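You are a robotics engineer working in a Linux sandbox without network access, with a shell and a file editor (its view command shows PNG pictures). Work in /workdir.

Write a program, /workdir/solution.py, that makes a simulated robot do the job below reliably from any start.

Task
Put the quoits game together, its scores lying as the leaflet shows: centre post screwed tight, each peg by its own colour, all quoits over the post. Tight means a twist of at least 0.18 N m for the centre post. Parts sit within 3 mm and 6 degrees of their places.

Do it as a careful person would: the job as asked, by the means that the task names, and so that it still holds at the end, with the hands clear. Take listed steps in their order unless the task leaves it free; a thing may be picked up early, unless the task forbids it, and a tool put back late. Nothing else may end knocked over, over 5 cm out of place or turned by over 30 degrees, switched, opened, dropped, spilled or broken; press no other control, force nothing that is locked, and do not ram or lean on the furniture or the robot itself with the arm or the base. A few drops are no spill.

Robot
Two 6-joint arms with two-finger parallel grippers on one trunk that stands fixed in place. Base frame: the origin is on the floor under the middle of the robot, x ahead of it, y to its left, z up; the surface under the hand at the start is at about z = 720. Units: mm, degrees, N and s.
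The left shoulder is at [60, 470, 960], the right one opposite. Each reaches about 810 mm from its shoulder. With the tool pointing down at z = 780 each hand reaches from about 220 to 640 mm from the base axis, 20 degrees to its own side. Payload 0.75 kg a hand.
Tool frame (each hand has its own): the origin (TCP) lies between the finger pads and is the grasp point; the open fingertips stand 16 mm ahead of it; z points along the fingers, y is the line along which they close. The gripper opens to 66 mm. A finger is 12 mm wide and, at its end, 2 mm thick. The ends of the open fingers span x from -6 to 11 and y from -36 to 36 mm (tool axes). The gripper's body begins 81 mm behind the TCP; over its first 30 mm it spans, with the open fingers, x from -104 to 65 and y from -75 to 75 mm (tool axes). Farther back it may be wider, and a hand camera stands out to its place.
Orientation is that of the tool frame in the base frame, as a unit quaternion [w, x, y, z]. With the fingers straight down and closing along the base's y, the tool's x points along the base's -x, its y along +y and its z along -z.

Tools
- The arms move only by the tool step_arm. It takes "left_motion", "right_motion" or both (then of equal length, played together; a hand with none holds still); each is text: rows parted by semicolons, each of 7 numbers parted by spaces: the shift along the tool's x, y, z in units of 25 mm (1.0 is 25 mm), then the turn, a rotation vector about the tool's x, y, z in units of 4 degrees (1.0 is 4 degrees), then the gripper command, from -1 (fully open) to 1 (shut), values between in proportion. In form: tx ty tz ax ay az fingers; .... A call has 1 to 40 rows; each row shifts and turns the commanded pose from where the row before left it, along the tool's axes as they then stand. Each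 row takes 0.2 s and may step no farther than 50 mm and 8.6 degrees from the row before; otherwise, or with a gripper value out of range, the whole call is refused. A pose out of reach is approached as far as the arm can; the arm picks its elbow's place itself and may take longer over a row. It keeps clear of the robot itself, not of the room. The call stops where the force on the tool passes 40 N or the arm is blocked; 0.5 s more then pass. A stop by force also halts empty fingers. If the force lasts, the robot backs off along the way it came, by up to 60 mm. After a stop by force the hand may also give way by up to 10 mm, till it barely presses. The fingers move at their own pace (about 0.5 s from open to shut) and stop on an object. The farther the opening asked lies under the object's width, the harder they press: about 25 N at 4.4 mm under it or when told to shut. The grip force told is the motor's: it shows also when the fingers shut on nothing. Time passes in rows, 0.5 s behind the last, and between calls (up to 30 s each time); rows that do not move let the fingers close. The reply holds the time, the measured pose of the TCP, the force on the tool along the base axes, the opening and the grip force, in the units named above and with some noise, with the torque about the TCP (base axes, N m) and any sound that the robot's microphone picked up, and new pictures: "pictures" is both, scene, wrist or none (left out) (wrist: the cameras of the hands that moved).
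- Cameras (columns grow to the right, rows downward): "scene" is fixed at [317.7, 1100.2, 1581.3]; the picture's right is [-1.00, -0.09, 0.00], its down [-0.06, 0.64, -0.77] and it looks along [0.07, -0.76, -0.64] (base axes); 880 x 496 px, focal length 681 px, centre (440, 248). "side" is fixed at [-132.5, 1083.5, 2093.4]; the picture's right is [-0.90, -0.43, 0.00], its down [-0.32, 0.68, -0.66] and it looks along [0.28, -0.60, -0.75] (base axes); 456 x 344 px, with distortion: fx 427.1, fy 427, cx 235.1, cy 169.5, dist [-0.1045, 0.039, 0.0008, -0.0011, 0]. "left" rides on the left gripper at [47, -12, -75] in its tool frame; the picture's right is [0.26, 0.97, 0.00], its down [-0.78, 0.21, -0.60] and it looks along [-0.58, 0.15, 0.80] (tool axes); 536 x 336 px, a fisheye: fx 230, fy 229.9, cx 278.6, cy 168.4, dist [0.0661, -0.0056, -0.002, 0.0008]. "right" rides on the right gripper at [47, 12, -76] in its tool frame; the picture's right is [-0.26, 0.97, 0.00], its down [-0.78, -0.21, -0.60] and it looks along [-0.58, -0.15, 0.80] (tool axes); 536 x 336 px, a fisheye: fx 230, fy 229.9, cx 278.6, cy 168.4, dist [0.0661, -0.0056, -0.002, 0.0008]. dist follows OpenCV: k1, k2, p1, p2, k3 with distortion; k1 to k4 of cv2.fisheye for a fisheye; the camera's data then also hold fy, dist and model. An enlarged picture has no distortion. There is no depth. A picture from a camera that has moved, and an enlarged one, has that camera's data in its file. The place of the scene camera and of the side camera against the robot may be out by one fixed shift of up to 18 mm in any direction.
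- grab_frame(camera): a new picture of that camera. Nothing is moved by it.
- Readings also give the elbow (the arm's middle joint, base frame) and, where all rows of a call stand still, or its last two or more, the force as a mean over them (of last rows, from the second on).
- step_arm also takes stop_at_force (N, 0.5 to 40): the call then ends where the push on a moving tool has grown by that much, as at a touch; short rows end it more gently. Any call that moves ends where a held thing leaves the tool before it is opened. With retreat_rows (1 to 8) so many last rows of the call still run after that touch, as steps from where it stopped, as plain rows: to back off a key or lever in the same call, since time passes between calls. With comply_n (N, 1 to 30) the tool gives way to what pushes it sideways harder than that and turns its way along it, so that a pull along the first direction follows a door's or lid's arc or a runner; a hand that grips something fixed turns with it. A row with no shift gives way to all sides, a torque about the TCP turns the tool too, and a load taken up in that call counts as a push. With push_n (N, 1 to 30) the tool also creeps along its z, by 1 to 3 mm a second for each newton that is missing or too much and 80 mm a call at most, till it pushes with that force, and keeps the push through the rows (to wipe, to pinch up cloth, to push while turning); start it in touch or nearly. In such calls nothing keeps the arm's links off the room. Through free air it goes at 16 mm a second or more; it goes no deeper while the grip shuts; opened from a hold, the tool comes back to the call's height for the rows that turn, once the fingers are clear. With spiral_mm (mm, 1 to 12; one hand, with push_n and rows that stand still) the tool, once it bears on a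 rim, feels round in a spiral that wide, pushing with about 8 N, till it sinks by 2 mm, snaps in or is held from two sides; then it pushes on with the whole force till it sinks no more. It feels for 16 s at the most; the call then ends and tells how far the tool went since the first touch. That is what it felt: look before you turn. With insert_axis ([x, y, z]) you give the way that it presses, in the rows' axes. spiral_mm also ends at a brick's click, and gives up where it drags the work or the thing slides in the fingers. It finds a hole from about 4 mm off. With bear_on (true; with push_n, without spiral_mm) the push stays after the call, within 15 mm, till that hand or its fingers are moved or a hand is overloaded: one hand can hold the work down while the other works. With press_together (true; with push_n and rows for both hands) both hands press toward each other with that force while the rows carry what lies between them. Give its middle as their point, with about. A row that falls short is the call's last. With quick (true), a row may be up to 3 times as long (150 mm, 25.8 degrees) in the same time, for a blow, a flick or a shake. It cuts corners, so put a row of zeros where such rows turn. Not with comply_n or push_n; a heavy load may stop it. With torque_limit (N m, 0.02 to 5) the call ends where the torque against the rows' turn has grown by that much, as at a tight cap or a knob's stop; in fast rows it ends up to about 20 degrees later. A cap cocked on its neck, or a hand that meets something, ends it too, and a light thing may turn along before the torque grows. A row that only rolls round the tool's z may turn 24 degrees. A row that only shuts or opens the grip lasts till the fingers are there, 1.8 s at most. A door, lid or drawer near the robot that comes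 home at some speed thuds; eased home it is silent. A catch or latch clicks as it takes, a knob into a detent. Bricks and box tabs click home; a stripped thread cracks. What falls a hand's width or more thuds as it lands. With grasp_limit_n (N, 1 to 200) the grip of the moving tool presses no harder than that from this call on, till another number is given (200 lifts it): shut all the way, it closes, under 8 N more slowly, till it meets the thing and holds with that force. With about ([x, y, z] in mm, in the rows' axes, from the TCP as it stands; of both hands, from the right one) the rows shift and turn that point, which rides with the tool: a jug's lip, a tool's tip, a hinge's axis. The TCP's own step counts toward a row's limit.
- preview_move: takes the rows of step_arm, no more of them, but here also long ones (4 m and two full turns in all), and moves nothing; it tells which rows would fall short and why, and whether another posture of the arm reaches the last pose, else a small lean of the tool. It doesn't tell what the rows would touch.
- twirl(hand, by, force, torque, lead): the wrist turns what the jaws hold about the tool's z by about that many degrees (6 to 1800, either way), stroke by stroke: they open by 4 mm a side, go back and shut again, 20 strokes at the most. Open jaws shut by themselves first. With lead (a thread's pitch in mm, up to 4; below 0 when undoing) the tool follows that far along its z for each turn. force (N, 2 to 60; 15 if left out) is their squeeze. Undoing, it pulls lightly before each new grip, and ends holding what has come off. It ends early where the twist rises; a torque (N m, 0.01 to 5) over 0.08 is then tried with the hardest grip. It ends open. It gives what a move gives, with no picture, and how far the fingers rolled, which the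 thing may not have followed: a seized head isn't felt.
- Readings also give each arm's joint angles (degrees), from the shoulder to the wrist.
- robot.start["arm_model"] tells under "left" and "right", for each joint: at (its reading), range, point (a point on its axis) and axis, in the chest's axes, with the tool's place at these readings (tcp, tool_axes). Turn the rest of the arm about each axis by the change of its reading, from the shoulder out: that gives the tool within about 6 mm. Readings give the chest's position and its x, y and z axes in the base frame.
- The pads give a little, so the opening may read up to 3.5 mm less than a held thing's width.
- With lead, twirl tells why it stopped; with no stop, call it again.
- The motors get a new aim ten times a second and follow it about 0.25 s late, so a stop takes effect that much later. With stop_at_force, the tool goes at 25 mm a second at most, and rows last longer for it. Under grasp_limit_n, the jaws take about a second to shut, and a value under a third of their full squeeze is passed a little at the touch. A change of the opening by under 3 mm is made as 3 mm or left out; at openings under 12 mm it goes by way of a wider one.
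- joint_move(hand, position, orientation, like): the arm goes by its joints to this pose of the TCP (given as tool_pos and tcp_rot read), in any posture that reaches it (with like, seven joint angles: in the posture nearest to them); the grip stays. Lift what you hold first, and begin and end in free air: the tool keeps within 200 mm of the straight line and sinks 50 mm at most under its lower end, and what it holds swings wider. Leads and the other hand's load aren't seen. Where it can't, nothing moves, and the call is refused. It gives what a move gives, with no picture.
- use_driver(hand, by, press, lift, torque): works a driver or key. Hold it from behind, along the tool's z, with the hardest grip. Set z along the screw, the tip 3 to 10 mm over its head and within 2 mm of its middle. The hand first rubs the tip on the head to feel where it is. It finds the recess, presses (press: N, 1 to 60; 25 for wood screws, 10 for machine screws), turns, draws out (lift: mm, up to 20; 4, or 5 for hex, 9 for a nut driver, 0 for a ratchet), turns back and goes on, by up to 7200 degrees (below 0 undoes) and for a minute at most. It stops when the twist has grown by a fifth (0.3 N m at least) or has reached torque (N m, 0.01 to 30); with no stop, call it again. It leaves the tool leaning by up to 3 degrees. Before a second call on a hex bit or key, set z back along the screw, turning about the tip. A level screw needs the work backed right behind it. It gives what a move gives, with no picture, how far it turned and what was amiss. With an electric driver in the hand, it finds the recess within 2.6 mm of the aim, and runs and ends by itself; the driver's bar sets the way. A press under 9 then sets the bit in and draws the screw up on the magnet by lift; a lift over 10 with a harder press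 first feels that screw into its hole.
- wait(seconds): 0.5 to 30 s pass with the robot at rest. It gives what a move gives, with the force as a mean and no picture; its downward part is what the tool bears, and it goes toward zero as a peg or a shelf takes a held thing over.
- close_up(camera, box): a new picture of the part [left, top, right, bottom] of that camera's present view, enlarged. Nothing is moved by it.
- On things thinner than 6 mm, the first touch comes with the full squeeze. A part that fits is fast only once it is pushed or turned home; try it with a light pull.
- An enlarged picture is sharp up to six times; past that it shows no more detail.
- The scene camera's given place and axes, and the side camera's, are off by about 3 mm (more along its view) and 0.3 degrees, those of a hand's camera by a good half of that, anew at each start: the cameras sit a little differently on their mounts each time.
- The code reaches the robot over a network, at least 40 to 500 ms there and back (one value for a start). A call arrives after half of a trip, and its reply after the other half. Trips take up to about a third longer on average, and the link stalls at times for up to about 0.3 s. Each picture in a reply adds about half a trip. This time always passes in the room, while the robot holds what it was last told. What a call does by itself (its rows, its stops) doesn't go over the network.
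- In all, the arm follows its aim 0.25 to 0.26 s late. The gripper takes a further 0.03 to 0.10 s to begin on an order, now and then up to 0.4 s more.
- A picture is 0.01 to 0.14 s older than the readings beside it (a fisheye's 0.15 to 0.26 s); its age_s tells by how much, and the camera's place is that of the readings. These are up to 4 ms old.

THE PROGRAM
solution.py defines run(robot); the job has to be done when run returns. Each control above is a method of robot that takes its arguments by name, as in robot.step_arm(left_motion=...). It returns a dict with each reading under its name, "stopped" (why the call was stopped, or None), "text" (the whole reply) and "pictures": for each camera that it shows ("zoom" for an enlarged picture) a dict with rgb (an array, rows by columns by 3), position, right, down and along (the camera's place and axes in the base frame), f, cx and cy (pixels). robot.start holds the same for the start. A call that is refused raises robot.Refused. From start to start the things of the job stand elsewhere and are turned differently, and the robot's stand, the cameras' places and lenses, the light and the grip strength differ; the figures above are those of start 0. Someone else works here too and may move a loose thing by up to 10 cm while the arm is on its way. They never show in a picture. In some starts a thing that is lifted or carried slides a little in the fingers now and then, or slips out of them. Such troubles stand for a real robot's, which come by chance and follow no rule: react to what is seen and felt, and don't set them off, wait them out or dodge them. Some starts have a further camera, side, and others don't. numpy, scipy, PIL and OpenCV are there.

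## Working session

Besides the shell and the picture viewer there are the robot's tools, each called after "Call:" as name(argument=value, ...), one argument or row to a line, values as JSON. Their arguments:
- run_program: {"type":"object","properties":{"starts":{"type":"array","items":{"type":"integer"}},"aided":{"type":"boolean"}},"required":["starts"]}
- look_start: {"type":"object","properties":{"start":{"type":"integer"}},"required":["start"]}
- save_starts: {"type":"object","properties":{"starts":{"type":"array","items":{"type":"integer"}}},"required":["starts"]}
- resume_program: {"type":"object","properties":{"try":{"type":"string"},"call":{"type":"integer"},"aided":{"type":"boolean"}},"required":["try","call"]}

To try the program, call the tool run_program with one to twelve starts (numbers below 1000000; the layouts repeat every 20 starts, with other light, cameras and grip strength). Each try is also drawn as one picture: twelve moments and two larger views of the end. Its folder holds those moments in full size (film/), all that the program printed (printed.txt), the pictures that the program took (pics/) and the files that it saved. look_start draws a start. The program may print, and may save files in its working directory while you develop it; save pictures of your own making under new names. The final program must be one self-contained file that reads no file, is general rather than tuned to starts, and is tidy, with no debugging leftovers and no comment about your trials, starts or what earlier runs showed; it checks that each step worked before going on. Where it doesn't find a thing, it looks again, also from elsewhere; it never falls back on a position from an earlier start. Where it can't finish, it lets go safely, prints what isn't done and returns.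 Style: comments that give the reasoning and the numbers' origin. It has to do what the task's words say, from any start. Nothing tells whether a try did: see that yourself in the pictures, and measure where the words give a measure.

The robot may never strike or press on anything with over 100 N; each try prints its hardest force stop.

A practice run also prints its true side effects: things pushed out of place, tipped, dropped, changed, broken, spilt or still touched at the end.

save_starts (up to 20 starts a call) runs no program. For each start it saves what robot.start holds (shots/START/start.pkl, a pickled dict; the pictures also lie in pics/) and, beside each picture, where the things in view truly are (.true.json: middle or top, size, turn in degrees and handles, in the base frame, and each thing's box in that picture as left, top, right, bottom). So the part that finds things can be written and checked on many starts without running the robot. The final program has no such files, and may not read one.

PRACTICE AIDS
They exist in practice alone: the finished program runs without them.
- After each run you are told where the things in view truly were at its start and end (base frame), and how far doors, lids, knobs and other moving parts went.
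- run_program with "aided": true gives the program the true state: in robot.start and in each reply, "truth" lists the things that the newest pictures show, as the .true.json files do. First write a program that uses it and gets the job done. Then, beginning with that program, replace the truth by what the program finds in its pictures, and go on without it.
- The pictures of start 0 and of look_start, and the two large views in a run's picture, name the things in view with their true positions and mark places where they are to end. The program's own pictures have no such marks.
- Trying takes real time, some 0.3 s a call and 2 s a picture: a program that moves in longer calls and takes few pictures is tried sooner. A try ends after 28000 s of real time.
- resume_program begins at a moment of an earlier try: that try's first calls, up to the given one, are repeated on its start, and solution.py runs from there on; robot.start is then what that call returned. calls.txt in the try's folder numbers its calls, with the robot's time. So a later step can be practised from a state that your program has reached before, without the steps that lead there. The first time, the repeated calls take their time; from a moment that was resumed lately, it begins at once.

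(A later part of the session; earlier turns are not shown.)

```bash
cd /workdir; cat parts/p8_job.py
```

```text
# ---------------------------------------------------------------------------------------------
# The job, in the leaflet's order: lower bar, upper bar, post, pegs, quoits.
# ---------------------------------------------------------------------------------------------

class Job(Hands):
    TIGHT = 0.18   # N m, from the task
    GAP, TILT = 2.0, 4.5  # mm and degrees: the task's 3 and 6, less what a picture may be off
    STROKE = 150   # degrees to either side; the wrist rolls 175
    RUN_IN = 1400  # degrees that the post turns freely: a little short of the thread's four turns

    def __init__(self, robot):
        super().__init__(robot)
        world = self.world
        # Seen from above, the leaflet has the scores running anticlockwise red, yellow, blue, green.
        arms = {"red": (-1, 0), "yellow": (0, -1), "blue": (1, 0), "green": (0, 1)}
        self.seats = {world.upper: pose(rz(90)), world.post: shift(z=BAR_HEIGHT)}
        for peg, colour in zip(world.pegs, COLOURS):
            self.seats[peg] = shift(*np.multiply(arms[colour], HOLE_AT), BAR_HEIGHT - TENON_LENGTH)
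        self.faulty = []   # parts that the last inspection showed to sit badly
        self.turned = 0.0  # degrees by which the post has been screwed down
        self.drags = []    # N m read while it ran freely, which is the wrist's own friction
        self.twists = []   # N m beyond that, each time that it turned no farther

    def done(self, part):
        world = self.world
        if part.parent is not world.lower or part in world.quoits:
            return part.parent is world.lower
        return part not in self.faulty and (part is not world.post or self.screwed())

    def screwed(self):
        """Tight in two goes, or at least as tight as the fingers get it in five."""
        return sum(twist > self.TIGHT for twist in self.twists) >= 2 or len(self.twists) >= 5

    def prepare_site(self):
        """Lays the lower bar where the arms reach the whole cross, and clears the room for it."""
        world, planner = self.world, self.planner
        for _ in range(3):
            moving = planner.choose_site()
            dbg("site", moving, planner.site[:3, 3], heading(planner.site[:, 0]))
            for thing in planner.in_the_way(planner.site, moving):
                self.put_aside(thing)
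            if not moving:
                return
            self.carry(world.lower, [planner.site])

    def join_bars(self, upper):
        lower, seat = self.world.lower, self.seats[upper]
        self.prepare_site()
        arm, _ = self.bring(upper, lower, [seat], "fit")
        place = self.anchor(lower, seat)
        for _ in range(3):
            dbg("JOIN")
            # The stud enters the bar's hole 26 mm above the seat, the notches meet at 24 mm.
            self.hover(arm, upper, place, 33, 0.5)
            for height in (18, -3):
                self.lower_to(arm, upper, [shift(z=height) @ place()], 2.6)
                lower.loosen(NUDGED)
                if self.height_over(arm, upper, place) > max(height, 0) + 4:
                    break
            else:
                return self.let_go(arm, upper, lower, seat, SEATED)
            arm.lift(25, 4)
        raise Setback("the bars don't go together")

    def stand_post(self):
        """The post lies on its side, and must be held from its top to be turned."""
        world, planner, post = self.world, self.planner, self.world.post
        spots, seats = [], turned(world.lower.pose @ self.seats[post])
        for variants in itertools.islice(planner.spots(post, np.eye(4), post.pose[:3, 3]), 80):
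            if len(spots) < 96 and planner.direct(post, seats, "screw", T=variants[0])[0] < 3:
                spots += variants
        post.stances = [post.stances[0], np.eye(4)]
        self.carry(post, spots, "stand")

    def mount_post(self):
        """Sets the post onto the stud, whose top 9 mm go in before the thread takes."""
        lower, post = self.world.lower, self.world.post
        if not post.upright():
            self.stand_post()
            if not (self.seek(post) and post.upright()):
                raise Setback("the post fell over")
        arm, seat = self.bring(post, lower, turned(self.seats[post]), "screw")
        place = self.anchor(lower, seat)
        for _ in range(4):
            dbg("MOUNT")
            self.hover(arm, post, place, 22, 0.6)
            self.lower_to(arm, post, [shift(z=4) @ place()], 2.6)
            lower.loosen(NUDGED)
            if self.height_over(arm, post, place) < 10:
                post.put(lower, inv(lower.pose) @ post.pose, SEATED)
                return arm
            arm.lift(20, 4)
        raise Setback("the post doesn't go onto its stud")

    def grip_post(self, arm, grip):
        """Takes the mounted post with the wrist wound back for a stroke. Shut off its axis, the
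        fingers would drag the cross about."""
        lower, post = self.world.lower, self.world.post
        top = self.anchor(lower, shift(z=BAR_HEIGHT + grip.tool[2, 3]))
        start = arm.kinematics.side * -self.STROKE

        def goal():
            q = arm.joints(pose(looking_down(0), top()[:3, 3]))
            return arm.kinematics.forward(np.append(q[:5], start + arm.tool.error[5]))

        if distance(arm.pose, goal()) > 15:
            self.reach_for(arm, goal, grip.opening, 45)
        else:
            arm.roll(start, 20)
            lower.loosen(NUDGED)
            post.loosen((0.3, 0.3, 1, 0.5, 0.5, 0))
            arm.look()
            offset, turn = arm.error(goal(), (0, 0, 0))
            if np.linalg.norm(offset * (1, 1, 0.2)) > 2.3 or np.linalg.norm(turn[:2]) > 2:
                arm.lift(45)
                self.reach_for(arm, goal, grip.opening, 45)
        self.close_on(arm, post, grip)

    def screw_post(self, post):
        """Four turns take it home. The hand leans on it meanwhile, so that the cross doesn't turn along."""
        lower = self.world.lower
        if post.parent is lower:
            move = self.planner.direct(post, [post.pose], "screw", [lower, self.world.upper])[1]
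            if move is None:
                raise Setback("no arm gets to the post")
            arm, grip = move.arm, move.grip
        else:
            arm = self.mount_post()
            grip = arm.grip
        grip = grip._replace(opening=60)
        for _ in range(14):
            if not arm.grip:
                self.grip_post(arm, grip)
            arm.grip = grip
            arm.press(15, (0, 0, 0))
            self.stroke(arm)
            arm.press(0, (0, 0, 0))
            arm.release()
            if self.screwed():
                lower.loosen(NUDGED)
                post.loosen(SEATED)
                arm.lift(70)
                return arm.look()
        raise Setback("the post doesn't get tight")

    def stroke(self, arm):
        """One clockwise stroke of the wrist. A brisk one would overrun the stop and swing back, which
        slackens the post again; so the last part goes step by step, on till the fingers slip."""
        side = arm.kinematics.side

        def roll(angle, pace, **options):
            before = arm.tool.q[5]
            stopped = arm.roll(side * min(side * arm.aim[5] + angle, self.STROKE), pace, **options)
            if stopped and "torque" not in stopped:
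                raise Setback("the %s arm stopped: %s" % (arm.hand, stopped))
            self.turned = self.RUN_IN if stopped else self.turned + side * (arm.tool.q[5] - before)
            dbg("stroke" if pace > 2 else "  wind", self.turned, stopped and stopped[:60], arm.reply[arm.hand + "_ft_torque"][2], arm.reply[arm.hand + "_contact_force"], arm.width)
            dbg("PEEK", self, arm, "post", "bar")
            return arm.reply[arm.hand + "_ft_torque"][2]

        if self.turned < self.RUN_IN - 10:
            self.drags.append(roll(self.RUN_IN - self.turned, 8, torque_limit=0.12))
            arm.press(15, (0, 0, 0))
        firm = []  # the twists read since the post met its seat; it turns 10 degrees more at most
        while side * arm.aim[5] < self.STROKE - 1 and len(firm) < (4 if max(firm, default=0) > 1.5 * self.TIGHT else 8):
            if len(firm) in (4, 6):  # a weak grip needs all its friction for the twist
                arm.press(14 - len(firm), (0, 0, 0))
            beyond = roll(4, 2) - np.median(self.drags)
            firm += [beyond] * bool(firm or beyond > 0.12)  # four times the reading's noise
        if len(firm) >= 4:
            self.twists.append(max(firm))
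            dbg("TWIST", self.twists[-1])

    def plant_peg(self, peg):
        lower, seat = self.world.lower, self.seats[peg]
        off = inv(lower.pose @ seat) @ peg.pose
        in_hole = not peg.missing and peg.upright() and np.linalg.norm(off[:2, 3]) < 6 and off[2, 3] < TENON_LENGTH - 2
        if peg.parent is self.world.table and in_hole:
            peg.put(lower, seat, SEATED)
        if peg.parent is not lower:
            self.insert_peg(peg, lower, seat)
        self.faulty.append(peg)
        self.press_home(peg)

    def press_home(self, peg):
        """A peg takes up to 25 N to go home, more than the grip holds, so it is pressed from above.
        The joints' friction takes about 6 N off what is asked."""
        world, seat = self.world, self.seats[peg]
        self.empty_hands()
        T = world.lower.pose @ seat
        move = self.planner.direct(peg, [T], "press", T=T)[1]
        if move is None:
            raise Setback("no arm gets onto the %s" % peg.name)
        arm, tip, goal = move.arm, (3, 0, FINGERTIP), self.anchor(world.lower, seat @ move.grip.tool)
        dbg("TAMP", arm.hand, untwist(move.grip.tool))
        self.line_up(arm, goal, move.grip.opening, TENON_LENGTH + 5, 1.0)
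        arm.slide([shift(z=peg.local[2, 3] - seat[2, 3]) @ goal()], 2.6, touching=True)
        for force in (7, 13, 19, 25, 30, 34):
            offset, _ = arm.error(goal(), tip)
            if offset[2] > 6 or np.linalg.norm(offset[:2]) > 8:  # sliding off the dome
                break
            arm.press(force, tip, shift(z=max(-offset[2] - 3, -1)) @ goal())
            dbg("     tamp", force, arm.reply[arm.hand + "_contact_force"], arm.width)
            dbg("TRUTH", self, peg.name.split()[0])
        arm.press(0, tip)
        world.lower.loosen(NUDGED)
        peg.put(world.lower, seat, SEATED)
        arm.lift(50, 6)
        arm.look()

    def ring_post(self, quoit):
        """The fingers hold the quoit from within and straddle the post as they lower it. The palm
        would meet the post's top 10 mm short of the cross, so the first quoit falls that far."""
        world, lower = self.world, self.world.lower
        level = BAR_HEIGHT + ROPE_RADIUS * (1 + 2 * sum(q.parent is lower for q in world.quoits))
        above = max(level + 3, 42)
        arm, seat = self.bring(quoit, lower, turned(shift(z=above)), "fit", [world.post, *world.quoits])
        place = self.anchor(lower, seat)
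        dbg("RING")
        self.hover(arm, quoit, place, BAR_HEIGHT + POST_LENGTH + 20 - above, 1.2)
        self.lower_to(arm, quoit, [place()], 8)
        if self.height_over(arm, quoit, place) > 25:
            arm.lift(50)
            raise Setback("the %s caught on the post" % quoit.name)
        self.let_go(arm, quoit, lower, shift(z=level), (3, 3, 2, 3, 3, 0), 110)

    def inspect(self):
        """Looks at the cross aslant from several sides, as heights hardly show from above. A seat
        leaves its part only two ways to be out of place: too high, or askew."""
        world, lower = self.world, self.world.lower
        self.recover()
        self.empty_hands()
        parts, views = [part for part in self.seats if part.parent is lower], []
        lower.loosen(NUDGED)
        for part in parts:
            part.put(lower, self.seats[part], SEATED)
        for turn in (-50, 50, 130, -130):
            if len(views) < 2 or any(part.seen not in views for part in parts):
                views.append(self.look_at(apply(lower.pose, 40 * UP), 190, turn, 30))
        self.faulty = []
        for part in parts:
            off = inv(self.seats[part]) @ part.local
            dbg("INSPECT", part.name, untwist(off), part.seen in views, part.misses)
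            if part in world.pegs and part.seen not in views and part.misses:
                world.lose(part)
            elif off[2, 3] > self.GAP or angle_between(off[:3, 2], UP) > self.TILT:
                self.faulty.append(part)
        dbg("TRUTH", self, "peg", "post")

    def attempt(self, step, part):
        told = set()
        for _ in range(6):
            if self.done(part):
                break
            try:
                dbg("STEP", part.name, self)
                self.recover()
                step(part)
                self.faulty = [other for other in self.faulty if other is not part]
                dbg("seated", part.name, untwist(inv(self.seats.get(part, np.eye(4))) @ part.local), part.misses)
            except Setback as why:
                dbg("SETBACK", why)
                if str(why) not in told:
                    told.add(str(why))
                    print("%s: %s" % (part.name, why))
        return self.done(part)

    def plant_pegs(self):
        """Plants the pegs that aren't home, till an inspection finds them all so."""
        for _ in range(3):
            planted = [self.attempt(self.plant_peg, peg) for peg in self.world.pegs]
            with contextlib.suppress(Setback):
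                self.inspect()
            if planted == [self.done(peg) for peg in self.world.pegs]:
                return

    def assemble(self):
        world = self.world
        if self.attempt(self.join_bars, world.upper) and self.attempt(self.screw_post, world.post):
            self.plant_pegs()
            for quoit in sorted(world.quoits, key=lambda quoit: min(arm.away(quoit) for arm in self.arms)):
                self.attempt(self.ring_post, quoit)
            self.plant_pegs()  # the hands have worked close by them since

    def finish(self):
        """Puts down what is still held, takes the hands clear and tells what isn't done."""
        with contextlib.suppress(Setback):
            self.recover()
            self.empty_hands()
        for arm in self.arms:
            with contextlib.suppress(Setback):
                self.park(arm)
        undone = [part.name for part in self.world.kit[1:] if not self.done(part)]
        print("Not in place: %s." % ", ".join(undone) if undone else "The game is put together.")
        if self.twists:
            print("The post took a twist of about %.2f N m." % max(self.twists))


def run(robot):
    job = Job(robot)
    try:
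        job.survey()
        job.assemble()
    except Setback as why:
        print("Giving up: %s." % why)
    job.finish()
```

```bash
cd /workdir; cat parts/p7_hands.py
```

```text
# ---------------------------------------------------------------------------------------------
# Handling the parts.
# ---------------------------------------------------------------------------------------------

class Hands:
    """Looking for things, taking them and setting them down, with either arm."""

    # Where a hand hovers to look the table over: x, y (toward its own side), yaw and lean. The
    # first four cover the arm's half of it; the rest see behind things and out to the edges.
    STATIONS = [(330, 100, 0, -12), (370, 120, -20, 22), (370, 330, 0, 22), (330, 340, 20, -12),
                (330, 560, 50, 5), (450, 480, 10, 25), (470, 300, -80, 5), (400, 60, -70, 15), (300, 200, 90, 0)]
    SPREAD = 56.0  # opened to this, the fingers press a quoit from within with their full force

    def __init__(self, robot):
        self.robot, self.world = robot, World()
        self.arms = [Arm(robot, self.world, hand) for hand in ("left", "right")]
        self.planner = Planner(self.world, self.arms)
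        self.racked = {}  # where each peg stood in the rack

    def park(self, arm):
        if not arm.parked:
            arm.travel(pose(looking_down(0), (300, np.sign(arm.kinematics.shoulder[1]) * 540, 1000)))
            arm.parked = True

    def free(self, arm):
        """Gets the other arm out of this arm's way."""
        for other in self.arms:
            if other is not arm:
                self.park(other)

    # Finding

    def sweep(self, arm, stations, wanted=None):
        """Pictures from above, till the wanted thing is found; each with its camera's pose."""
        side, views = np.sign(arm.kinematics.shoulder[1]), []
        for x, y, yaw, lean in stations:
            if wanted and not wanted.missing:
                break
            with contextlib.suppress(Setback):  # the leaflet may stand in the way of a station
                arm.travel(pose(looking_down(side * yaw, lean), (x, side * y, 1000)), FULL_OPENING)
                views.append((arm.look().picture, arm.camera.pose))
        self.park(arm)
        return views

    def survey(self):
        world, views = self.world, []
        for arm in self.arms:
            arm.find_fingers(self.robot.start["pictures"][arm.hand])
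            arm.look(self.robot.start["pictures"][arm.hand])
        for arm in self.arms[::-1]:
            views += self.sweep(arm, self.STATIONS[:4])
        dbg("leaflet", world.fit_leaflet(views), world.leaflet.pose[:3, 3], heading(world.leaflet.pose[:, 0]))
        for thing in world.kit:
            if not self.seek(thing) and thing not in world.quoits:
                raise Setback("the %s is nowhere to be seen" % thing.name)
        world.fit_rack()
        self.racked = {peg: inv(world.rack.pose) @ peg.pose for peg in world.pegs}
        self.planner.map_table(views)

    def look_at(self, point, away, turn=0.0, slant=0.0):
        """Points a hand camera at a point from that far away, if it can at that slant; turn asks for
        another side. A hand with a load does the looking itself, so that the load stays low."""
        options = []
        arms = [arm for arm in self.arms if arm.held] or self.arms
        for arm, yaw, lean in itertools.product(arms, range(0, 360, 30), (0, 15, -15, 30, 45)):
            R = looking_down(yaw, lean)
            T = pose(R, point - away * R[:, 2])
            strain = self.planner.strain(arm, T, FULL_OPENING, arm.held, 0)
            if strain is not None:
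                side = wrap(yaw - turn - heading(point - arm.kinematics.shoulder))
                options.append((strain + lean_cost(lean - slant) + (side / 45) ** 2 + arm.parked, arm, T))
        for _, arm, T in sorted(options, key=lambda option: option[0])[:1]:
            self.free(arm)
            arm.travel(T, None if arm.held else FULL_OPENING)
            return arm.look()
        return None

    def seek(self, thing):
        """Looks for a missing thing: where it was, from three sides, and then all over the table."""
        for turn in (0, 90, -90):
            if thing.known and thing.missing:
                dbg("SEEK", thing.name, turn)
                self.look_at(apply(thing.pose, thing.shape.middle), 240, turn)
        for arm in sorted(self.arms, key=lambda arm: arm.away(thing)):
            if thing.missing and not any(other.held for other in self.arms):
                dbg("SWEEP for", thing.name, arm.hand)
                self.free(arm)
                self.sweep(arm, self.STATIONS, thing)
        return not thing.missing

    @staticmethod
    def anchor(frame, local):
        """A function that tells the pose of a place on the frame as it is known by then. It raises
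        a Setback where the frame is gone, or has moved so far that the plan may not hold."""
        planned = frame.pose @ local

        def now():
            T = frame.pose @ local
            if frame.misses or distance(T, planned) > 15 or np.linalg.norm(untwist(inv(T) @ planned)[3:]) > 10:
                raise Setback("the %s is not where it was" % frame.name)
            return T
        return now

    # Taking and setting down

    def close_on(self, arm, thing, grip):
        arm.grip = grip
        arm.set_fingers(self.SPREAD if thing in self.world.quoits else 0)
        dbg("closed", arm.width, arm.reply[arm.hand + "_grip_force"], arm.reply["stopped"])
        if not arm.holds(thing):
            raise Setback("the fingers missed the %s" % thing.name)

    def line_up(self, arm, goal, opening, height, tolerance):
        """Looks at goal() from above, and brings the empty fingers to that height over it."""
        self.free(arm)
        arm.travel(shift(z=height + 65) @ goal(), FULL_OPENING)
        arm.look()
        arm.opening = opening
        arm.settle(lambda: shift(z=height) @ goal(), PAD, tolerance)

    def reach_for(self, arm, goal, opening, height):
        self.line_up(arm, goal, opening, height, 1.3)
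        arm.slide([goal()], 6, touching=True)

    def take(self, thing, move):
        arm, grip, goal = move.arm, move.grip, self.anchor(thing, move.grip.tool)
        dbg("TAKE", thing.name, arm.hand, grip.cost, untwist(grip.tool), arm.joints(goal()))
        self.reach_for(arm, goal, grip.opening, 32)
        arm.look()
        arm.error(goal(), PAD)  # dev
        # The closing fingers centre the thing; along x and z it stays where it is.
        off = untwist(inv(arm.pose) @ goal()) * (1, 0, 1, 0, 1, 0)
        self.close_on(arm, thing, grip)
        thing.put(arm.tool, twist(off) @ inv(grip.tool), IN_HAND)
        thing.fallen = False
        before = thing.local  # dev
        arm.lift(45, 8)
        thing.loosen(IN_HAND)
        arm.look()
        dbg("in hand", untwist(thing.local @ inv(before)), arm.width)

    def hover(self, arm, thing, place, height, tolerance):
        """Brings the held thing to that height over place(). It may have slid on the way."""
        def goal():
            return shift(z=height) @ place() @ inv(thing.local)

        held = thing.local
        arm.travel(shift(z=55) @ goal())
        thing.loosen(IN_HAND)
        arm.look()
        slid = untwist(thing.local @ inv(held))
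        if max(np.linalg.norm(slid[:3]), np.linalg.norm(slid[3:])) < 8:  # else the plan may not hold
            arm.settle(goal, thing.local[:3, 3], tolerance)
            if not thing.misses:
                return
        raise Setback("the %s has shifted in the fingers" % thing.name)

    @staticmethod
    def lower_to(arm, thing, places, stride):
        arm.slide([place @ inv(thing.local) for place in places], stride, touching=True)

    @staticmethod
    def height_over(arm, thing, place):
        """Looks how far the held thing still is above place()."""
        thing.loosen(IN_HAND)
        arm.tool.strained()
        arm.look()
        dbg("   at", untwist(inv(place()) @ thing.pose), arm.reply[arm.hand + "_contact_force"], arm.width)
        return (inv(place()) @ thing.pose)[2, 3]

    def let_go(self, arm, thing, base, local, sigmas, rise=70):
        arm.release()
        thing.put(base, local, sigmas)
        arm.lift(rise)
        return arm.look()

    def set_down(self, arm, thing, spot):
        table = self.world.table
        dbg("SET DOWN", thing.name, spot[:3, 3])
        self.hover(arm, thing, self.anchor(table, spot), 18, 1.5)
        self.lower_to(arm, thing, [shift(z=-2) @ table.pose @ spot], 4)
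        self.let_go(arm, thing, table, spot, NUDGED)

    def draw_in(self, quoit):
        """Slides a quoit nearer that lies too far out for a sure hold: the leaning fingertips
        need only get just inside it."""
        arm = min(self.arms, key=lambda arm: arm.away(quoit))
        out, floor = unit((quoit.pose[:3, 3] - arm.kinematics.shoulder) * (1, 1, 0)), self.world.table.pose[2, 3]
        hooks = [low_grip(quoit.pose[:3, 3] - short * out, looking_down(heading(out), lean), floor, 16)
                 for short, lean in itertools.product((6, 12, 18), (22, 30, 36, 42))]
        hook = next((T for T in hooks if arm.reaches(T, 16, 5.0)), None)
        if hook is None:
            raise Setback("the %s is out of reach" % quoit.name)
        dbg("DRAW IN", arm.joints(hook))
        way = max((rz(angle) @ out * -80 for angle in (0, 30, -30)), key=lambda way: self.world.clearance(
            np.vstack([apply(quoit.pose, quoit.shape.cloud) + s * way for s in (0.5, 1)]), [quoit]))
        self.reach_for(arm, self.anchor(quoit, inv(quoit.pose) @ hook), 16, 28)
        arm.set_fingers(self.SPREAD)
        arm.slide([shift(*way + 2 * UP) @ arm.pose], 6, touching=True)
        arm.set_fingers(16)
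        quoit.put(self.world.table, shift(*way) @ quoit.local, (10, 10, *NUDGED[2:]))
        arm.lift(70)
        arm.look()

    def bring(self, thing, base, seats, purpose, near=()):
        """Takes the thing in a grip that gets it to one of the seats on base, by way of the table
        if need be. Returns the arm that holds it, and that seat."""
        self.empty_hands(keep=thing)
        for _ in range(4):
            held = isinstance(thing.parent, Tool)
            if not held and not self.seek(thing):
                raise Setback("the %s is nowhere to be seen" % thing.name)
            if not held and purpose == "stand":
                view = self.look_at(apply(thing.pose, thing.shape.middle), 110, 90)
                if view and thing.seen is view:
                    self.world.tell_ends(thing, view)
            places = [base.pose @ seat for seat in seats]
            move = self.planner.relayed(thing, places, purpose, near) if places else None
            if move is None and thing in self.world.quoits and not held:
                self.draw_in(thing)
                continue
            if move is None:
                raise Setback("no arm can move the %s" % thing.name)
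            if not held:
                self.take(thing, move)
            for place, seat in zip(places, seats):
                if place is move.place:
                    return move.arm, seat
            self.set_down(move.arm, thing, inv(self.world.table.pose) @ move.place)
        raise Setback("the %s doesn't get within reach" % thing.name)

    def carry(self, thing, places, purpose="carry"):
        """Moves the thing to one of these places on the table."""
        table = self.world.table
        arm, spot = self.bring(thing, table, [inv(table.pose) @ place for place in places], purpose)
        self.set_down(arm, thing, spot)

    def put_aside(self, thing):
        self.carry(thing, sum(itertools.islice(self.planner.spots(thing, thing.resting(), thing.pose[:3, 3]), 10), []))

    def insert_peg(self, peg, base, seat):
        """Puts the peg into the hole at the pose seat on base, and lets go only once it is in: let
        go on the rim, it would topple and roll off. What the camera misjudges changes with the side
        that it looks from, so after two misses the hand takes another."""
        seats = turned(seat)
        for _ in range(3):
            arm, chosen = self.bring(peg, base, seats, "fit" if peg.upright() else "stand")
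            if any(self.feel_in(arm, peg, base, chosen, tilt) for tilt in (12, -12)):
                return self.let_go(arm, peg, base, shift(z=3) @ seat, SEATED)
            seats = [T for T in seats if angle_between(T[:3, 0], chosen[:3, 0]) > 50]
        raise Setback("the %s doesn't go into its hole" % peg.name)

    def feel_in(self, arm, peg, base, seat, tilt):
        """One try at a hole; True if the peg went in, else it is lifted off again.

        The tenon has 0.4 mm of play a side, less than the arm can hold to. So the peg is tilted till
        its edge dips into the hole, drawn across to the far rim and raised: that finds the hole from
        2 mm off. It tilts along the fingers' closing line, as it swings the other way."""
        side = inv(peg.local)[:3, 1]

        def askew(angle, ahead, height):
            return seat @ pose(rot(np.cross(UP, side) * angle), side * ahead + height * UP)

        if not arm.reaches(base.pose @ askew(tilt, 0, 25) @ inv(peg.local), arm.width, 3.0):
            tilt = 0
        dbg("PLANT", tilt)
        self.hover(arm, peg, self.anchor(base, askew(tilt, -tilt / 4, 0)), 25, 0.8)
        held = peg.local  # it may swing as it goes in; the hand must not follow that
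        steps = (tilt, -tilt / 4, 15), (tilt, tilt / 4, 13), (tilt / 2, tilt / 6, 12), (0, tilt / 12, 11)
        self.lower_to(arm, peg, [base.pose @ askew(*step) for step in steps], 1.5)
        # A peg sticks from 4 mm deep on, and lifting it then would lift the cross: so in doubt it
        # is pressed harder before it is taken to be on the rim.
        for forces, limit in (((4, 7), TENON_LENGTH), ((10, 13, 16), TENON_LENGTH - 1.5)):
            for force in forces:
                height = (inv(base.pose @ seat) @ arm.pose @ held)[2, 3]
                arm.press(force, PAD, base.pose @ askew(0, 0, max(height - 3, -1)) @ inv(held))
                dbg("     press", force, untwist(inv(base.pose @ seat) @ arm.pose @ held), arm.reply[arm.hand + "_contact_force"])
            arm.press(0, PAD)
            base.loosen(NUDGED)
            if self.height_over(arm, peg, lambda: base.pose @ seat) > limit:
                arm.lift(25, 4)
                return False
        return True

    def empty_hands(self, keep=None):
        for arm in self.arms:
            if arm.held in self.world.pegs and arm.held is not keep:
                self.insert_peg(arm.held, self.world.rack, self.racked[arm.held])
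            elif arm.held and arm.held is not keep:
                self.put_aside(arm.held)

    def recover(self):
        """After a setback: what is still in the fingers, and where has the rest gone?"""
        world = self.world
        for arm in self.arms:
            if arm.held:
                arm.set_fingers(arm.opening)  # a stop also halts the fingers
                if not arm.holds(arm.held):
                    dbg("LOST", arm.held.name, arm.width)
                    world.lose(arm.held)
            if arm.grip and not arm.held:
                arm.release()
        for thing in world.kit:
            if thing.parent is world.table and thing.misses and not self.seek(thing) and thing is not world.lower:
                thing.parent = None
```

```bash
cd /workdir; cat parts/p5_arm.py
```

```text
# ---------------------------------------------------------------------------------------------
# One arm: moving it to true poses, gripping, and looking with its camera.
# ---------------------------------------------------------------------------------------------

class Setback(Exception):
    """A step did not go as planned; look again and start it anew."""


class Arm:
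    PLATFORM_X, PLATFORM_Z = 174.0, 824.0  # front edge and top of the plate that the arms stand on
    COLUMN = 125.0                         # the controller keeps this far from the arm's own base
    # Each joint is a spring with friction; both were read off its lag behind the command.
    STIFFNESS = np.array([0.75, 4.6, 4.0, 0.18, 0.65, 0.18])  # N m for each degree
    FRICTION = np.array([0.3, 0.55, 0.35, 0.2, 0.1, 0.25])    # degrees by which it trails

    def __init__(self, robot, world, hand):
        start = robot.start
        self.robot, self.world, self.hand = robot, world, hand
        self.kinematics = Kinematics(start["arm_model"][hand], np.array(start["chest position"]))
        self.command = self.read_pose(start)
        self.sag = np.zeros(6)         # commanded less read joint angles, were there no friction
        self.opening = self.width = FULL_OPENING  # as ordered, and as read
        self.grip = None               # the hold that the fingers have, or were last told to take
        self.tint, self.parked = Picture.TABLE_TINT, False
        self.mount = inv(self.command) @ camera_pose(start["pictures"][hand])
        self.tool = Tool(world.kalman, self.kinematics, self.command)
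        self.camera = Frame(world.kalman, self.tool, self.mount, (2.5, 2.5, 2.5, 0.2, 0.2, 0.2))
        self.fingers = Frame(world.kalman, self.tool, np.eye(4), np.zeros(6))

    def read_pose(self, reply):
        return pose(Rotation.from_quat(np.roll(reply[self.hand + "_tcp_rot"], -1)).as_matrix(),
                    reply[self.hand + "_tool_pos"])

    @property
    def pose(self):
        return self.tool.pose

    @property
    def held(self):
        return next((thing for thing in self.world.kit if thing.parent is self.tool), None)

    def away(self, thing):
        return np.linalg.norm(thing.pose[:3, 3] - self.kinematics.shoulder)

    def holds(self, thing):
        return thing.shape.span[0] < self.width < thing.shape.span[1]

    # Looking

    def find_fingers(self, data):
        """The camera sits a few mm off its nominal mount; the fingertips in its picture tell how."""
        picture = Picture(data)
        picture.classify(self.tint)
        M, J = self.fingers.seen_from(self.camera)
        fit = picture.fit(gripper_shape(round(self.width)), M, J @ self.world.kalman.P @ J.T + 0.01 * np.eye(6),
                          lambda points, _: np.ones(len(points), bool), (9, 4, 2, 2))
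        return fit.quality > 0.7 and self.world.absorb(self.fingers, self.camera, fit)

    def look(self, data=None):
        data = data or self.robot.grab_frame(camera=self.hand)["pictures"][self.hand]
        self.tool.moved(camera_pose(data) @ inv(self.mount))
        picture = Picture(data)
        picture.mask(inv(self.camera.local), gripper_shape(round(self.width)).solids[:4])
        self.tint = picture.classify(self.tint)
        view = View(picture, self.camera, self.world.things)
        self.world.take_in(view)
        return view

    # Calls to the robot

    def note(self, reply):
        self.reply, self.width, self.parked = reply, reply[self.hand + "_width"], False
        self.tool.moved(self.read_pose(reply))
        return reply

    def play(self, path, **options):
        """Runs commanded joint angles as rows. Returns why the robot stopped early, or None."""
        grip = 1 - 2 * self.opening / FULL_OPENING
        for first in range(0, len(path), 40):
            poses = [self.command] + [self.kinematics.forward(q) for q in path[first:first + 40]]
            rows = [(*untwist(inv(A) @ B) / np.repeat([25, 4], 3), grip) for A, B in zip(poses, poses[1:])]
            motion = "; ".join(" ".join("%.6f" % v for v in row) for row in rows)
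            try:
                reply = self.note(self.robot.step_arm(**{self.hand + "_motion": motion}, **options))
            except self.robot.Refused as why:
                raise Setback("a move was refused: %s" % why) from None
            # After a stop the controller starts anew from where the tool is.
            self.command = self.read_pose(reply) if reply["stopped"] else poses[-1]
            if reply["stopped"]:
                return reply["stopped"]
        return None

    def run(self, path, touching=False):
        """A move that must go through. In free air, the joints that moved in its last rows show
        their sag, and the others bound it."""
        stopped = self.play(path)
        if stopped:
            raise Setback("the %s arm stopped: %s" % (self.hand, stopped))
        if self.held and not self.holds(self.held):
            raise Setback("the %s slipped out" % self.held.name)
        if not touching:
            went, lag = path[-1] - path[max(0, len(path) - 6)], self.aim - self.tool.q
            self.sag = np.where(abs(went) > 2 * self.FRICTION + 0.3, lag - np.sign(went) * self.FRICTION,
                                np.clip(self.sag, lag - self.FRICTION, lag + self.FRICTION))

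    @property
    def aim(self):
        return self.kinematics.inverse(self.command)

    def set_fingers(self, opening):
        self.opening = opening
        self.play([self.aim] * 4)

    def release(self):
        self.set_fingers(self.grip.opening)
        self.grip = None

    # Paths, as lists of true joint angles

    def joints(self, T):
        return self.kinematics.inverse(T, spare=4.0)

    @staticmethod
    def rows(A, B, stride):
        """Rows needed from A to B: stride mm each, and turns well within the 8.6 degrees allowed."""
        return max(distance(A, B) / stride, np.linalg.norm(rotvec(A[:3, :3].T @ B[:3, :3])) / 7)

    def line(self, A, B, stride):
        n, move = int(self.rows(A, B, stride)) + 1, untwist(inv(A) @ B)
        return [self.joints(A @ twist(move * k / n)) for k in range(1, n + 1)]

    def arc(self, a, b, stride):
        """Straight in joint space, which keeps off the joints' limits."""
        poses = [self.kinematics.forward(q) for q in np.linspace(a, b, 9)]
        n = int(8 * max(self.rows(A, B, stride) for A, B in zip(poses, poses[1:]))) + 1
        return list(np.linspace(a, b, n + 1)[1:])

    def commands(self, path, way=0.0):
        """What to command for true joint angles, with each joint going that way (-1 to 1)."""
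        return [q - self.tool.error + self.sag + way * self.FRICTION for q in path]

    def cloud(self, opening, load=None):
        """Points on the gripper and on its load (a thing and its pose), in the tool frame."""
        points = gripper_shape(round(opening)).cloud
        return np.vstack([points, apply(load[1], load[0].shape.cloud)]) if load else points

    def in_range(self, T, reserve=8.0):
        return 170 < np.linalg.norm(self.kinematics.wrist(T)) < self.kinematics.stretch - reserve

    def reaches(self, T, opening, reserve=8.0):
        """Can the arm take this pose, with some mm and degrees in reserve for corrections?"""
        k = self.kinematics
        if not self.in_range(T, reserve):
            return False
        q = k.inverse(T)
        read = q - self.tool.error
        spare = reserve * np.array([1, 0.3, 1, 1, 1, 1])  # a degree at the shoulder is 10 mm at the tool
        if (read < k.low + spare).any() or (read > k.high - spare).any() or read[4] < 15:  # a straight wrist is singular
            return False
        return self.off_body(q, self.cloud(opening)) > reserve / 2

    def off_body(self, q, points):
        """Clearance of points of the tool frame from the robot itself, both truly and by the
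        readings, which the controller goes by."""
        points = np.vstack([apply(self.kinematics.forward(q - error), points) for error in (0, self.tool.error)])
        return min(np.maximum(points[:, 0] - self.PLATFORM_X, points[:, 2] - self.PLATFORM_Z).min(),
                   np.linalg.norm((points - self.kinematics.shoulder)[:, :2], axis=1).min() - self.COLUMN)

    def room(self, path, points):
        """Least clearance along a path, from the things, the table and the robot itself."""
        least, table = 60.0, self.world.table.pose[2, 3]
        for q in path:
            read = q - self.tool.error
            if (read < self.kinematics.low).any() or (read > self.kinematics.high).any():
                return -1.0
            there = apply(self.kinematics.forward(q), points)
            least = min(least, there[:, 2].min() - table, self.world.clearance(there, [self.held]), self.off_body(q, points))
        return least

    def travel(self, goal, opening=None):
        """Goes up, across and down to the goal, as low as leaves 25 mm of room on the way across."""
        held, start = self.held, self.pose
        points = self.cloud(max(self.width, opening or 0), held and (held, held.local))
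        routes = []
        for height in (0, 840, 880, 920, 960, 1000, 1050):
            A, B = (shift(z=max(0, height - T[2, 3])) @ T for T in (start, goal))
            rise, fall = self.line(start, A, 20), self.line(B, goal, 20)
            a, b = self.joints(A), self.joints(B)
            # The TCP goes straight, or else the arm folds in on the way to get round the leaflet.
            straight = [self.joints(pose(self.kinematics.forward(a + s * (b - a))[:3, :3], (A + s * (B - A))[:3, 3]))
                        for s in (1 / 3, 2 / 3)]
            for via in (straight, [], [(a + b) / 2 + (0, -25, 30, 0, 0, 0)]):
                corners = [a, *via, b]
                across = [q for one, other in zip(corners, corners[1:]) for q in self.arc(one, other, 32)]
                room = self.room([a] + across, points)
                routes.append((room, rise, across, fall))
                if room > 25:
                    break
            if room > 25:
                break
        room, rise, across, fall = max(routes, key=lambda route: route[0])
        if room < 5:
            raise Setback("no clear way for the %s arm" % self.hand)
        opening = self.opening if opening is None else opening
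        if opening != self.opening:
            self.run(self.commands(rise))
            self.opening, rise = opening, []
        # A repeated row at each corner lets the arm, which trails by a row, get there.
        self.run(self.commands(rise + rise[-1:] + across + across[-1:] + fall + fall[-1:]))

    def error(self, goal, point):
        """How far the tool is from the goal: mm at a point of the tool frame, and degrees."""
        T = self.pose
        return apply(goal, point) - apply(T, point), rotvec(goal[:3, :3] @ T[:3, :3].T)

    def settle(self, goal, point, tolerance):
        """Brings a point of the tool frame to within the tolerance of where goal() has it.

        The tool arrives by a slow descent, and every joint going the way it will go in the descent
        that follows, so that its friction is already taken up. The joints stick and slip by about
        0.1 degree, so the approach is repeated, with the mean sag so far, till one lands well."""
        def miss():
            offset, turn = self.error(goal(), point)
            return max(np.linalg.norm(offset * (1, 1, 0.3)), 2 * (np.linalg.norm(turn) - 0.3))

        sags = []
        for attempt in range(10):
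            T = goal()
            if not self.reaches(T, self.opening, 1.0):
                raise Setback("the target has got out of reach")
            above = shift(z=10) @ T
            ease = np.clip((self.joints(shift(z=-15) @ T) - self.joints(above)) / 0.4, -1, 1)
            way = np.where(ease > -0.02, 1.0, -1.0)
            first, back = self.commands([self.joints(above)], way)[0], way * (2 * self.FRICTION + 0.9)
            descent = self.commands(self.line(above, T, 2.6), ease)
            self.run(self.arc(self.aim, first - back, 16) + [first - back * (k / 5) ** 2 for k in range(5, -1, -1)]
                     + descent + descent[-1:])
            sags.append(self.aim - self.tool.q - ease * self.FRICTION)
            self.sag, allowed = np.mean(sags, axis=0), tolerance * (1 + attempt / 8)
            if attempt in (0, 9) or miss() < allowed:  # else the readings alone show it to be off
                self.look()
                if miss() < allowed:
                    break

    def slide(self, goals, stride=8.0, touching=False):
        """Short straight moves through the goals. A joint that hardly has to turn is left at ease."""
        commands = []
        for A, B in zip([self.pose] + goals, goals):
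            path = self.line(A, B, stride)
            commands += self.commands(path + path[-1:], np.clip((path[-1] - self.joints(A)) / 0.4, -1, 1))
        self.run(commands, touching)

    def lift(self, height, stride=10.0):
        self.slide([shift(z=height) @ self.pose], stride)

    def press(self, force, point, goal=None):
        """Leans straight down on a point of the tool frame: each joint is commanded as far beyond
        where it stands, or where the goal has it, as it gives under that force. Merely commanding
        a lower pose would bend the arm so that the tool shoves outward by 0.7 mm for each newton.
        No force takes the load off again."""
        q = self.tool.q + self.tool.error
        heights = np.array([apply(self.kinematics.forward(q + 0.01 * e), point)[2] for e in np.eye(6)])
        levers = (apply(self.pose, point)[2] - heights) / np.radians(0.01) / 1000
        aim = self.commands([q if goal is None else self.joints(goal)])[0] + force * levers / self.STIFFNESS
        self.run(list(np.linspace(self.aim, np.append(aim[:5], self.aim[5]), 5)[1:]), touching=True)
        self.tool.strained()

    def roll(self, angle, pace, **options):
        """Turns the last joint alone to that angle, pace degrees a row."""
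        goal = np.append(self.aim[:5], angle)
        return self.play(list(np.linspace(self.aim, goal, int(abs(angle - self.aim[5]) / pace) + 2)[1:]) + [goal], **options)
```

```bash
cd /workdir; cat parts/p6_plan.py
```

```text
# ---------------------------------------------------------------------------------------------
# Choosing an arm, a grip and a place.
# ---------------------------------------------------------------------------------------------

# tool: the tool's pose in the thing's frame. opening: of the fingers before and after the hold.
Grip = collections.namedtuple("Grip", "cost tool opening")
Move = collections.namedtuple("Move", "arm grip place")


def low_grip(point, R, floor, opening):
    """A tool pose with the axes R, its pads over the point and its lowest corner at the height floor."""
    across = opening / 2 + FINGER_AT_TIP[3]
    tips = [(x, y, FINGERTIP) for x in FINGER_AT_TIP[:2] for y in (-across, across)]
    return pose(R, (*(point - R @ PAD)[:2], floor - (tips @ R.T)[:, 2].min()))


def turned(T, step=15):
    """The place T at all turns about its z."""
    return [T @ pose(rz(angle)) for angle in range(0, 360, step)]


def lean_cost(lean):
    return (lean / 15) ** 2


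class Planner:
    def __init__(self, world, arms):
        self.world, self.arms = world, arms
        self.edges = None  # the lines that bound the table top
        self.site = None   # the lower bar's pose in the finished game

    def grips(self, thing, T, purpose):
        """Ways to hold the thing when it is at T, the most sure-footed first."""
        world, T, options = self.world, thing.levelled(T), []
        floor = apply(T, thing.shape.cloud)[:, 2].min()
        # By the robot's platform, the gripper's rails may have room only if it is canted sideways.
        if thing in (world.lower, world.upper):
            # 44 mm from the middle the fingers just clear the other bar; for a mere carry the
            # upper bar is best held at its balance point.
            spots = (-44, 44, -60, 60) if purpose == "fit" else (-36, 36, -60, 60, *[0] * (thing is world.upper))
            ways = list(itertools.product(spots, (0, 12, -12, 24, -24, 36), [0]))
            ways += itertools.product((-36, 36), (0, 20, -20, 36), (8, -8, 15, -15, 21, -21) * (purpose == "carry"))
            for (spot, lean, cant), flip in itertools.product(ways, (0, 180)):
                R, opening = looking_down(heading(T[:, 0]) + flip, lean, cant), 54 if cant else 62
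                tool = low_grip(apply(T, (spot, 0, 0)), R, floor + (1 if cant else 5), BAR_WIDTH)
                # With the joint on their far side from the camera, the fingers hide most of the other bar.
                hidden = purpose == "fit" and (inv(tool) @ T)[0, 3] < 0
                blind = hidden * (3 if lean < 0 and abs(spot) + lean < 40 else 12)
                options.append((lean_cost(lean) + (spot / 30) ** 2 + abs(cant) + blind, tool, opening))
        elif thing in world.quoits:
            for yaw, lean in itertools.product(range(0, 360, 15), (0, 12, -12, 22, -22, 30)):
                options.append((lean_cost(lean), low_grip(T[:3, 3], looking_down(yaw, lean), floor + 0.5, 33), 33))
        elif purpose == "press":
            # The fingertips, a little apart, centre on the dome; when they lean, their lower edge bears.
            for yaw, lean in itertools.product(range(0, 360, 15), (0, 10, -10, 20, -20, 30)):
                R, tip = looking_down(yaw, lean), (3 + np.clip(lean / 4, -3.5, 3.5), 0, FINGERTIP)
                options.append((2 * lean_cost(lean), pose(R, apply(T, PEG_LENGTH * UP) - R @ tip), 5))
        else:
            radius, length = (POST_RADIUS, POST_LENGTH) if thing is world.post else (PEG_RADIUS, PEG_LENGTH)
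            if T[2, 2] > 0.7:
                leans = (0,) if purpose == "screw" else (0, 10, -10, 20, -20, 30)
                for yaw, lean in itertools.product(range(0, 360, 15), leans):
                    R = looking_down(yaw, lean)
                    tool = pose(R, apply(T, (72 if thing is world.post else 42) * UP) - R @ (PAD * (purpose != "screw", 1, 1)))
                    options.append((lean_cost(lean), tool, 2 * radius + 18))
            else:
                # To stand a pin up, the hand leans toward its foot and ends leaning the other way.
                ways = ([(180, 40, 0), (180, 30, 0), (0, -28, 0), (180, 20, 0), (0, -20, 0)] if purpose == "stand"
                        else itertools.product((0, 180), (0, 15, -15, 30), (0, 14, -14, 26, -26, 36, -36)))
                spot = length - radius - 16 if purpose == "stand" else length / 2
                for flip, lean, cant in ways:
                    R, opening = looking_down(heading(T[:, 2]) + flip, lean, cant), 2 * radius + (11 if cant else 22)
                    tool = low_grip(apply(T, spot * UP), R, floor + (1 if cant else 2.5), 2 * radius)
                    options.append((lean_cost(45 * (purpose == "stand") - abs(lean)) + abs(cant) / 3, tool, opening))
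        return sorted((Grip(cost, inv(T) @ tool, opening) for cost, tool, opening in options), key=lambda g: g.cost)

    def strain(self, arm, T, opening, thing, hover, near=()):
        """A cost for handling the thing at the tool pose T and hover mm above it; None where it
        can't be done. The fingers, but not the gripper's body, may come close to what is in near."""
        if not (arm.reaches(T, opening) and arm.reaches(shift(z=hover) @ T, opening, 4.0)):
            return None
        points = apply(T, arm.cloud(opening))
        body = points[arm.cloud(opening)[:, 2] < -40]
        room = min(self.world.clearance(np.vstack([points, points + hover * UP]), [thing, *near]),
                   body[:, 2].min() - self.world.table.pose[2, 3])
        if room < 4 or (near and self.world.clearance(body, [thing]) < 4):
            return None
        k = arm.kinematics
        q = k.inverse(T)
        # A stretched arm is stiff along itself and sags; a wound-up wrist has no roll to spare.
        return (3 * ramp(room, 20, 4) + 3 * ramp(np.linalg.norm(k.wrist(T)), k.stretch - 50, k.stretch - 8)
                + (q[5] / 150) ** 2 + 2 * ramp(q[4], 40, 15))

    def direct(self, thing, places, purpose, near=(), T=None):
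        """The cost of the best single move of the thing to one of the places, and that move. It
        starts from T, or else from where the thing is, which may be in a hand."""
        holder = next((arm for arm in self.arms if arm.held is thing and T is None), None)
        T = thing.pose if T is None else T
        if holder:
            grip = Grip(0, inv(thing.local), holder.grip.opening)
            options = [(grip, holder)] * bool(purpose != "screw" or grip.tool[2, 2] < -0.99)
        else:
            options = itertools.product(self.grips(thing, T, purpose), self.arms)
        best = np.inf, None
        for grip, arm in options:
            if grip.cost + 0.8 >= best[0]:  # no later grip can be much better
                break
            spots = [place for place in places if arm.in_range(place @ grip.tool)]
            pick = None if not spots else 0 if holder else self.strain(arm, T @ grip.tool, grip.opening, thing, 35)
            for place in spots if pick is not None and grip.cost + pick < best[0] else ():
                put = self.strain(arm, place @ grip.tool, grip.opening, thing, 45, near)
                if put is not None and grip.cost + pick + put + arm.parked / 2 < best[0]:
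                    best = grip.cost + pick + put + arm.parked / 2, Move(arm, grip, place)
        return best

    def relayed(self, thing, places, purpose, near=()):
        """The next move toward one of the places: straight there, or else to a spot on the table
        from where another grip or the other arm gets it there."""
        best, found = self.direct(thing, places, purpose, near), 0
        # A cost of 9 is as bad as handling it twice. A peg won't stand on its tenon.
        if best[0] > 9 and not (thing in self.world.pegs and thing.upright()):
            between = (thing.pose[:3, 3] + places[0][:3, 3]) / 2
            for variants in itertools.islice(self.spots(thing, thing.resting(), between), 80):
                for T in variants[:1] if thing.upright() else variants:
                    first, move = self.direct(thing, variants if thing.upright() else [T], "carry")
                    total = first + 5 + (self.direct(thing, places, purpose, near, T)[0] if move else np.inf)
                    found += total < np.inf
                    if total < best[0]:
                        best = total, move
                if found > 8:
                    break
        return best[1]

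    def map_table(self, views):
        """The table top is the hull of the largest patch that the pictures show in its colour."""
        grid = np.stack(np.broadcast_arrays(np.arange(Arm.PLATFORM_X, 950, 10)[:, None], np.arange(-800, 800, 10),
                                            self.world.table.pose[2, 3]), -1)
        votes = 0
        for picture, eye in views:
            pixels = picture.project(apply(inv(eye), grid))
            votes += sample(picture.clear, pixels) * (sample(picture.maps[KINDS.index("table")], pixels) - 0.6)
        patches = cv2.morphologyEx((votes > 0).astype(np.uint8), cv2.MORPH_OPEN, np.ones((3, 3)))
        _, labels, stats, _ = cv2.connectedComponentsWithStats(cv2.morphologyEx(patches, cv2.MORPH_CLOSE, np.ones((1, 11))))
        self.edges = ConvexHull(grid[labels == 1 + stats[1:, cv2.CC_STAT_AREA].argmax(), :2]).equations

    def on_table(self, points):
        return (points[:, :2] @ self.edges[:, :2].T + self.edges[:, 2]).max() < -15

    def cross_lines(self, T):
        """Points along the middle lines of both bars, for a lower bar at T."""
        along = np.linspace(-BAR_HALF + 10, BAR_HALF - 10, 14)[:, None]
        return apply(T, np.vstack([along * (1, 0, 0), along * (0, 1, 0)]) + 12 * UP)

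    def gap_to_cross(self, T, points):
        return np.linalg.norm(self.cross_lines(T)[:, None, :2] - points[:, :2], axis=2).min() - BAR_WIDTH / 2

    def in_the_way(self, T, moving):
        """The loose things that a cross at T would come too near."""
        world = self.world
        loose = [world.post, *world.quoits] + [world.upper] * moving
        return [t for t in loose if t.parent is world.table and self.gap_to_cross(T, apply(t.pose, t.shape.cloud)) < 14]

    def spots(self, thing, stance, near):
        """Yields free places on the table, first those near a point and in easy reach; each is a
        list of turned variants."""
        world = self.world
        site = world.lower.pose if world.upper.parent is world.lower else self.site
        grid = np.array(list(itertools.product(range(270, 640, 30), range(-540, 640, 30), [0])))
        out = np.min([np.linalg.norm((grid - arm.kinematics.shoulder)[:, :2], axis=1) for arm in self.arms], axis=0)
        rank = np.linalg.norm((grid - near)[:, :2], axis=1) + 2 * np.maximum(out - 540, 0) + 2 * np.maximum(310 - grid[:, 0], 0)
        upright = thing.shape.round and stance[2, 2] > 0.7
        for point in grid[np.argsort(rank)]:
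            variants = []
            for T in [turn @ stance for turn in turned(np.eye(4), 30)]:
                T = world.table.pose @ shift(*(point - apply(T, thing.shape.middle) * (1, 1, 0))) @ T
                points = apply(T, thing.shape.cloud[::3])
                if (upright and variants) or (
                        self.on_table(points) and world.clearance(points, [thing]) > 24
                        and (site is None or thing is world.lower or self.gap_to_cross(site, points) > 24)):
                    variants.append(T)
                elif upright:
                    break
            if variants:
                yield variants

    def choose_site(self):
        """Chooses the lower bar's place, and returns whether it has to be moved there. The arm by
        the rack must reach all four holes, and the other arm should get to the post with the quoits."""
        world, lower, upper = self.world, self.world.lower, self.world.upper
        near, far = sorted((arm.kinematics for arm in self.arms),
                           key=lambda k: np.linalg.norm(k.shoulder - world.rack.pose[:3, 3]))
        loose = [t for t in world.kit if t not in world.pegs]
        grid = itertools.product(range(330, 560, 20), range(-20, 340, 20), range(0, 90, 15))
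        rated = []
        for T in [lower.pose] + [world.table.pose @ pose(rz(yaw), (x, y, 0)) for x, y, yaw in grid]:
            moving = bool(distance(T, lower.pose) > 0)
            holes = apply(T, [(HOLE_AT, 0, 0), (-HOLE_AT, 0, 0), (0, HOLE_AT, 0), (0, -HOLE_AT, 0)])
            # Distances beyond the arms' stretch; leaning the hand by 15 degrees makes up for 50 mm.
            farthest = np.linalg.norm((holes - near.shoulder)[:, :2], axis=1).max() - near.stretch
            middle, across = (np.linalg.norm((T[:3, 3] - k.shoulder)[:2]) - k.stretch for k in (near, far))
            if farthest > 45 or middle > -45 or holes[:, 0].min() < 245 or not self.on_table(holes):
                continue
            room = world.clearance(self.cross_lines(T), loose) - BAR_WIDTH / 2
            if room > 15:
                rated.append((3 * moving + 6 * ramp(farthest, -65, 45) ** 2 + 4 * ramp(across, 0, 80)
                              + 3 * ramp(holes[:, 0].min(), 280, 245) + 4 * ramp(room, 38, 15)
                              + 1.5 * len(self.in_the_way(T, moving)), moving, T))
        best = np.inf, False
        for cost, moving, place in sorted(rated, key=lambda entry: entry[0])[:12]:
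            for T in turned(place, 90) if moving else [place]:
                handling = [self.direct(upper, [T @ pose(rz(90))], "fit", loose, upper.pose)[0],
                            self.direct(lower, [T], "carry", loose)[0] if moving else 0]
                total = cost + np.minimum(handling, 12).sum() / 4  # 12: by way of the table
                if total < best[0]:
                    best, self.site = (total, moving), T
        if not rated:
            raise Setback("there is no room for the cross")
        return best[1]
```

```bash
cd /workdir; sed -i '/dbg("PEEK"/d' parts/p8_job.py; rm -rf parts_bak3; cp -r parts parts_bak3; python3 -c "
import sys; sys.path.insert(0,'src'); import core; print('ok')"; cat src/stat.sh src/sec.sh
```

```text
ok
for d in /workdir/runs/$(printf %03d $1)_start*; do f=$d/dbg.txt; echo "${d##*start}: join $(grep -c JOIN $f) mount $(grep -c MOUNT $f) strokes $(grep -c ^stroke $f) plant $(grep -c PLANT $f) ring $(grep -c RING $f) takes $(grep -c TAKE $f) errs $(grep -c '  err' $f) gates $(grep -c GATE $f) steps $(grep STEP $f | sed 's/.*call \([0-9]*\).*/\1/' | tr '\n' ' ') $(grep -h TWIST $f | tr '\n' ' ') $(grep END $f)"; done
# sec.sh run start from-pattern to-pattern [width] [keep looks]
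f=/workdir/runs/$(printf %03d $1)_start$2/dbg.txt
sed -n "/$3/,/$4/p" $f | { if [ -z "$6" ]; then grep -v -e "  look " -e "  err "; elif [ "$6" = e ]; then grep -v "  look "; else cat; fi; } | sed 's/TRUE //; s/\.0,/,/g; s/\.0\]/]/g; s/\.0 / /g; s/  */ /g; s/\[ /[/g' | cut -c1-${5:-130}
```

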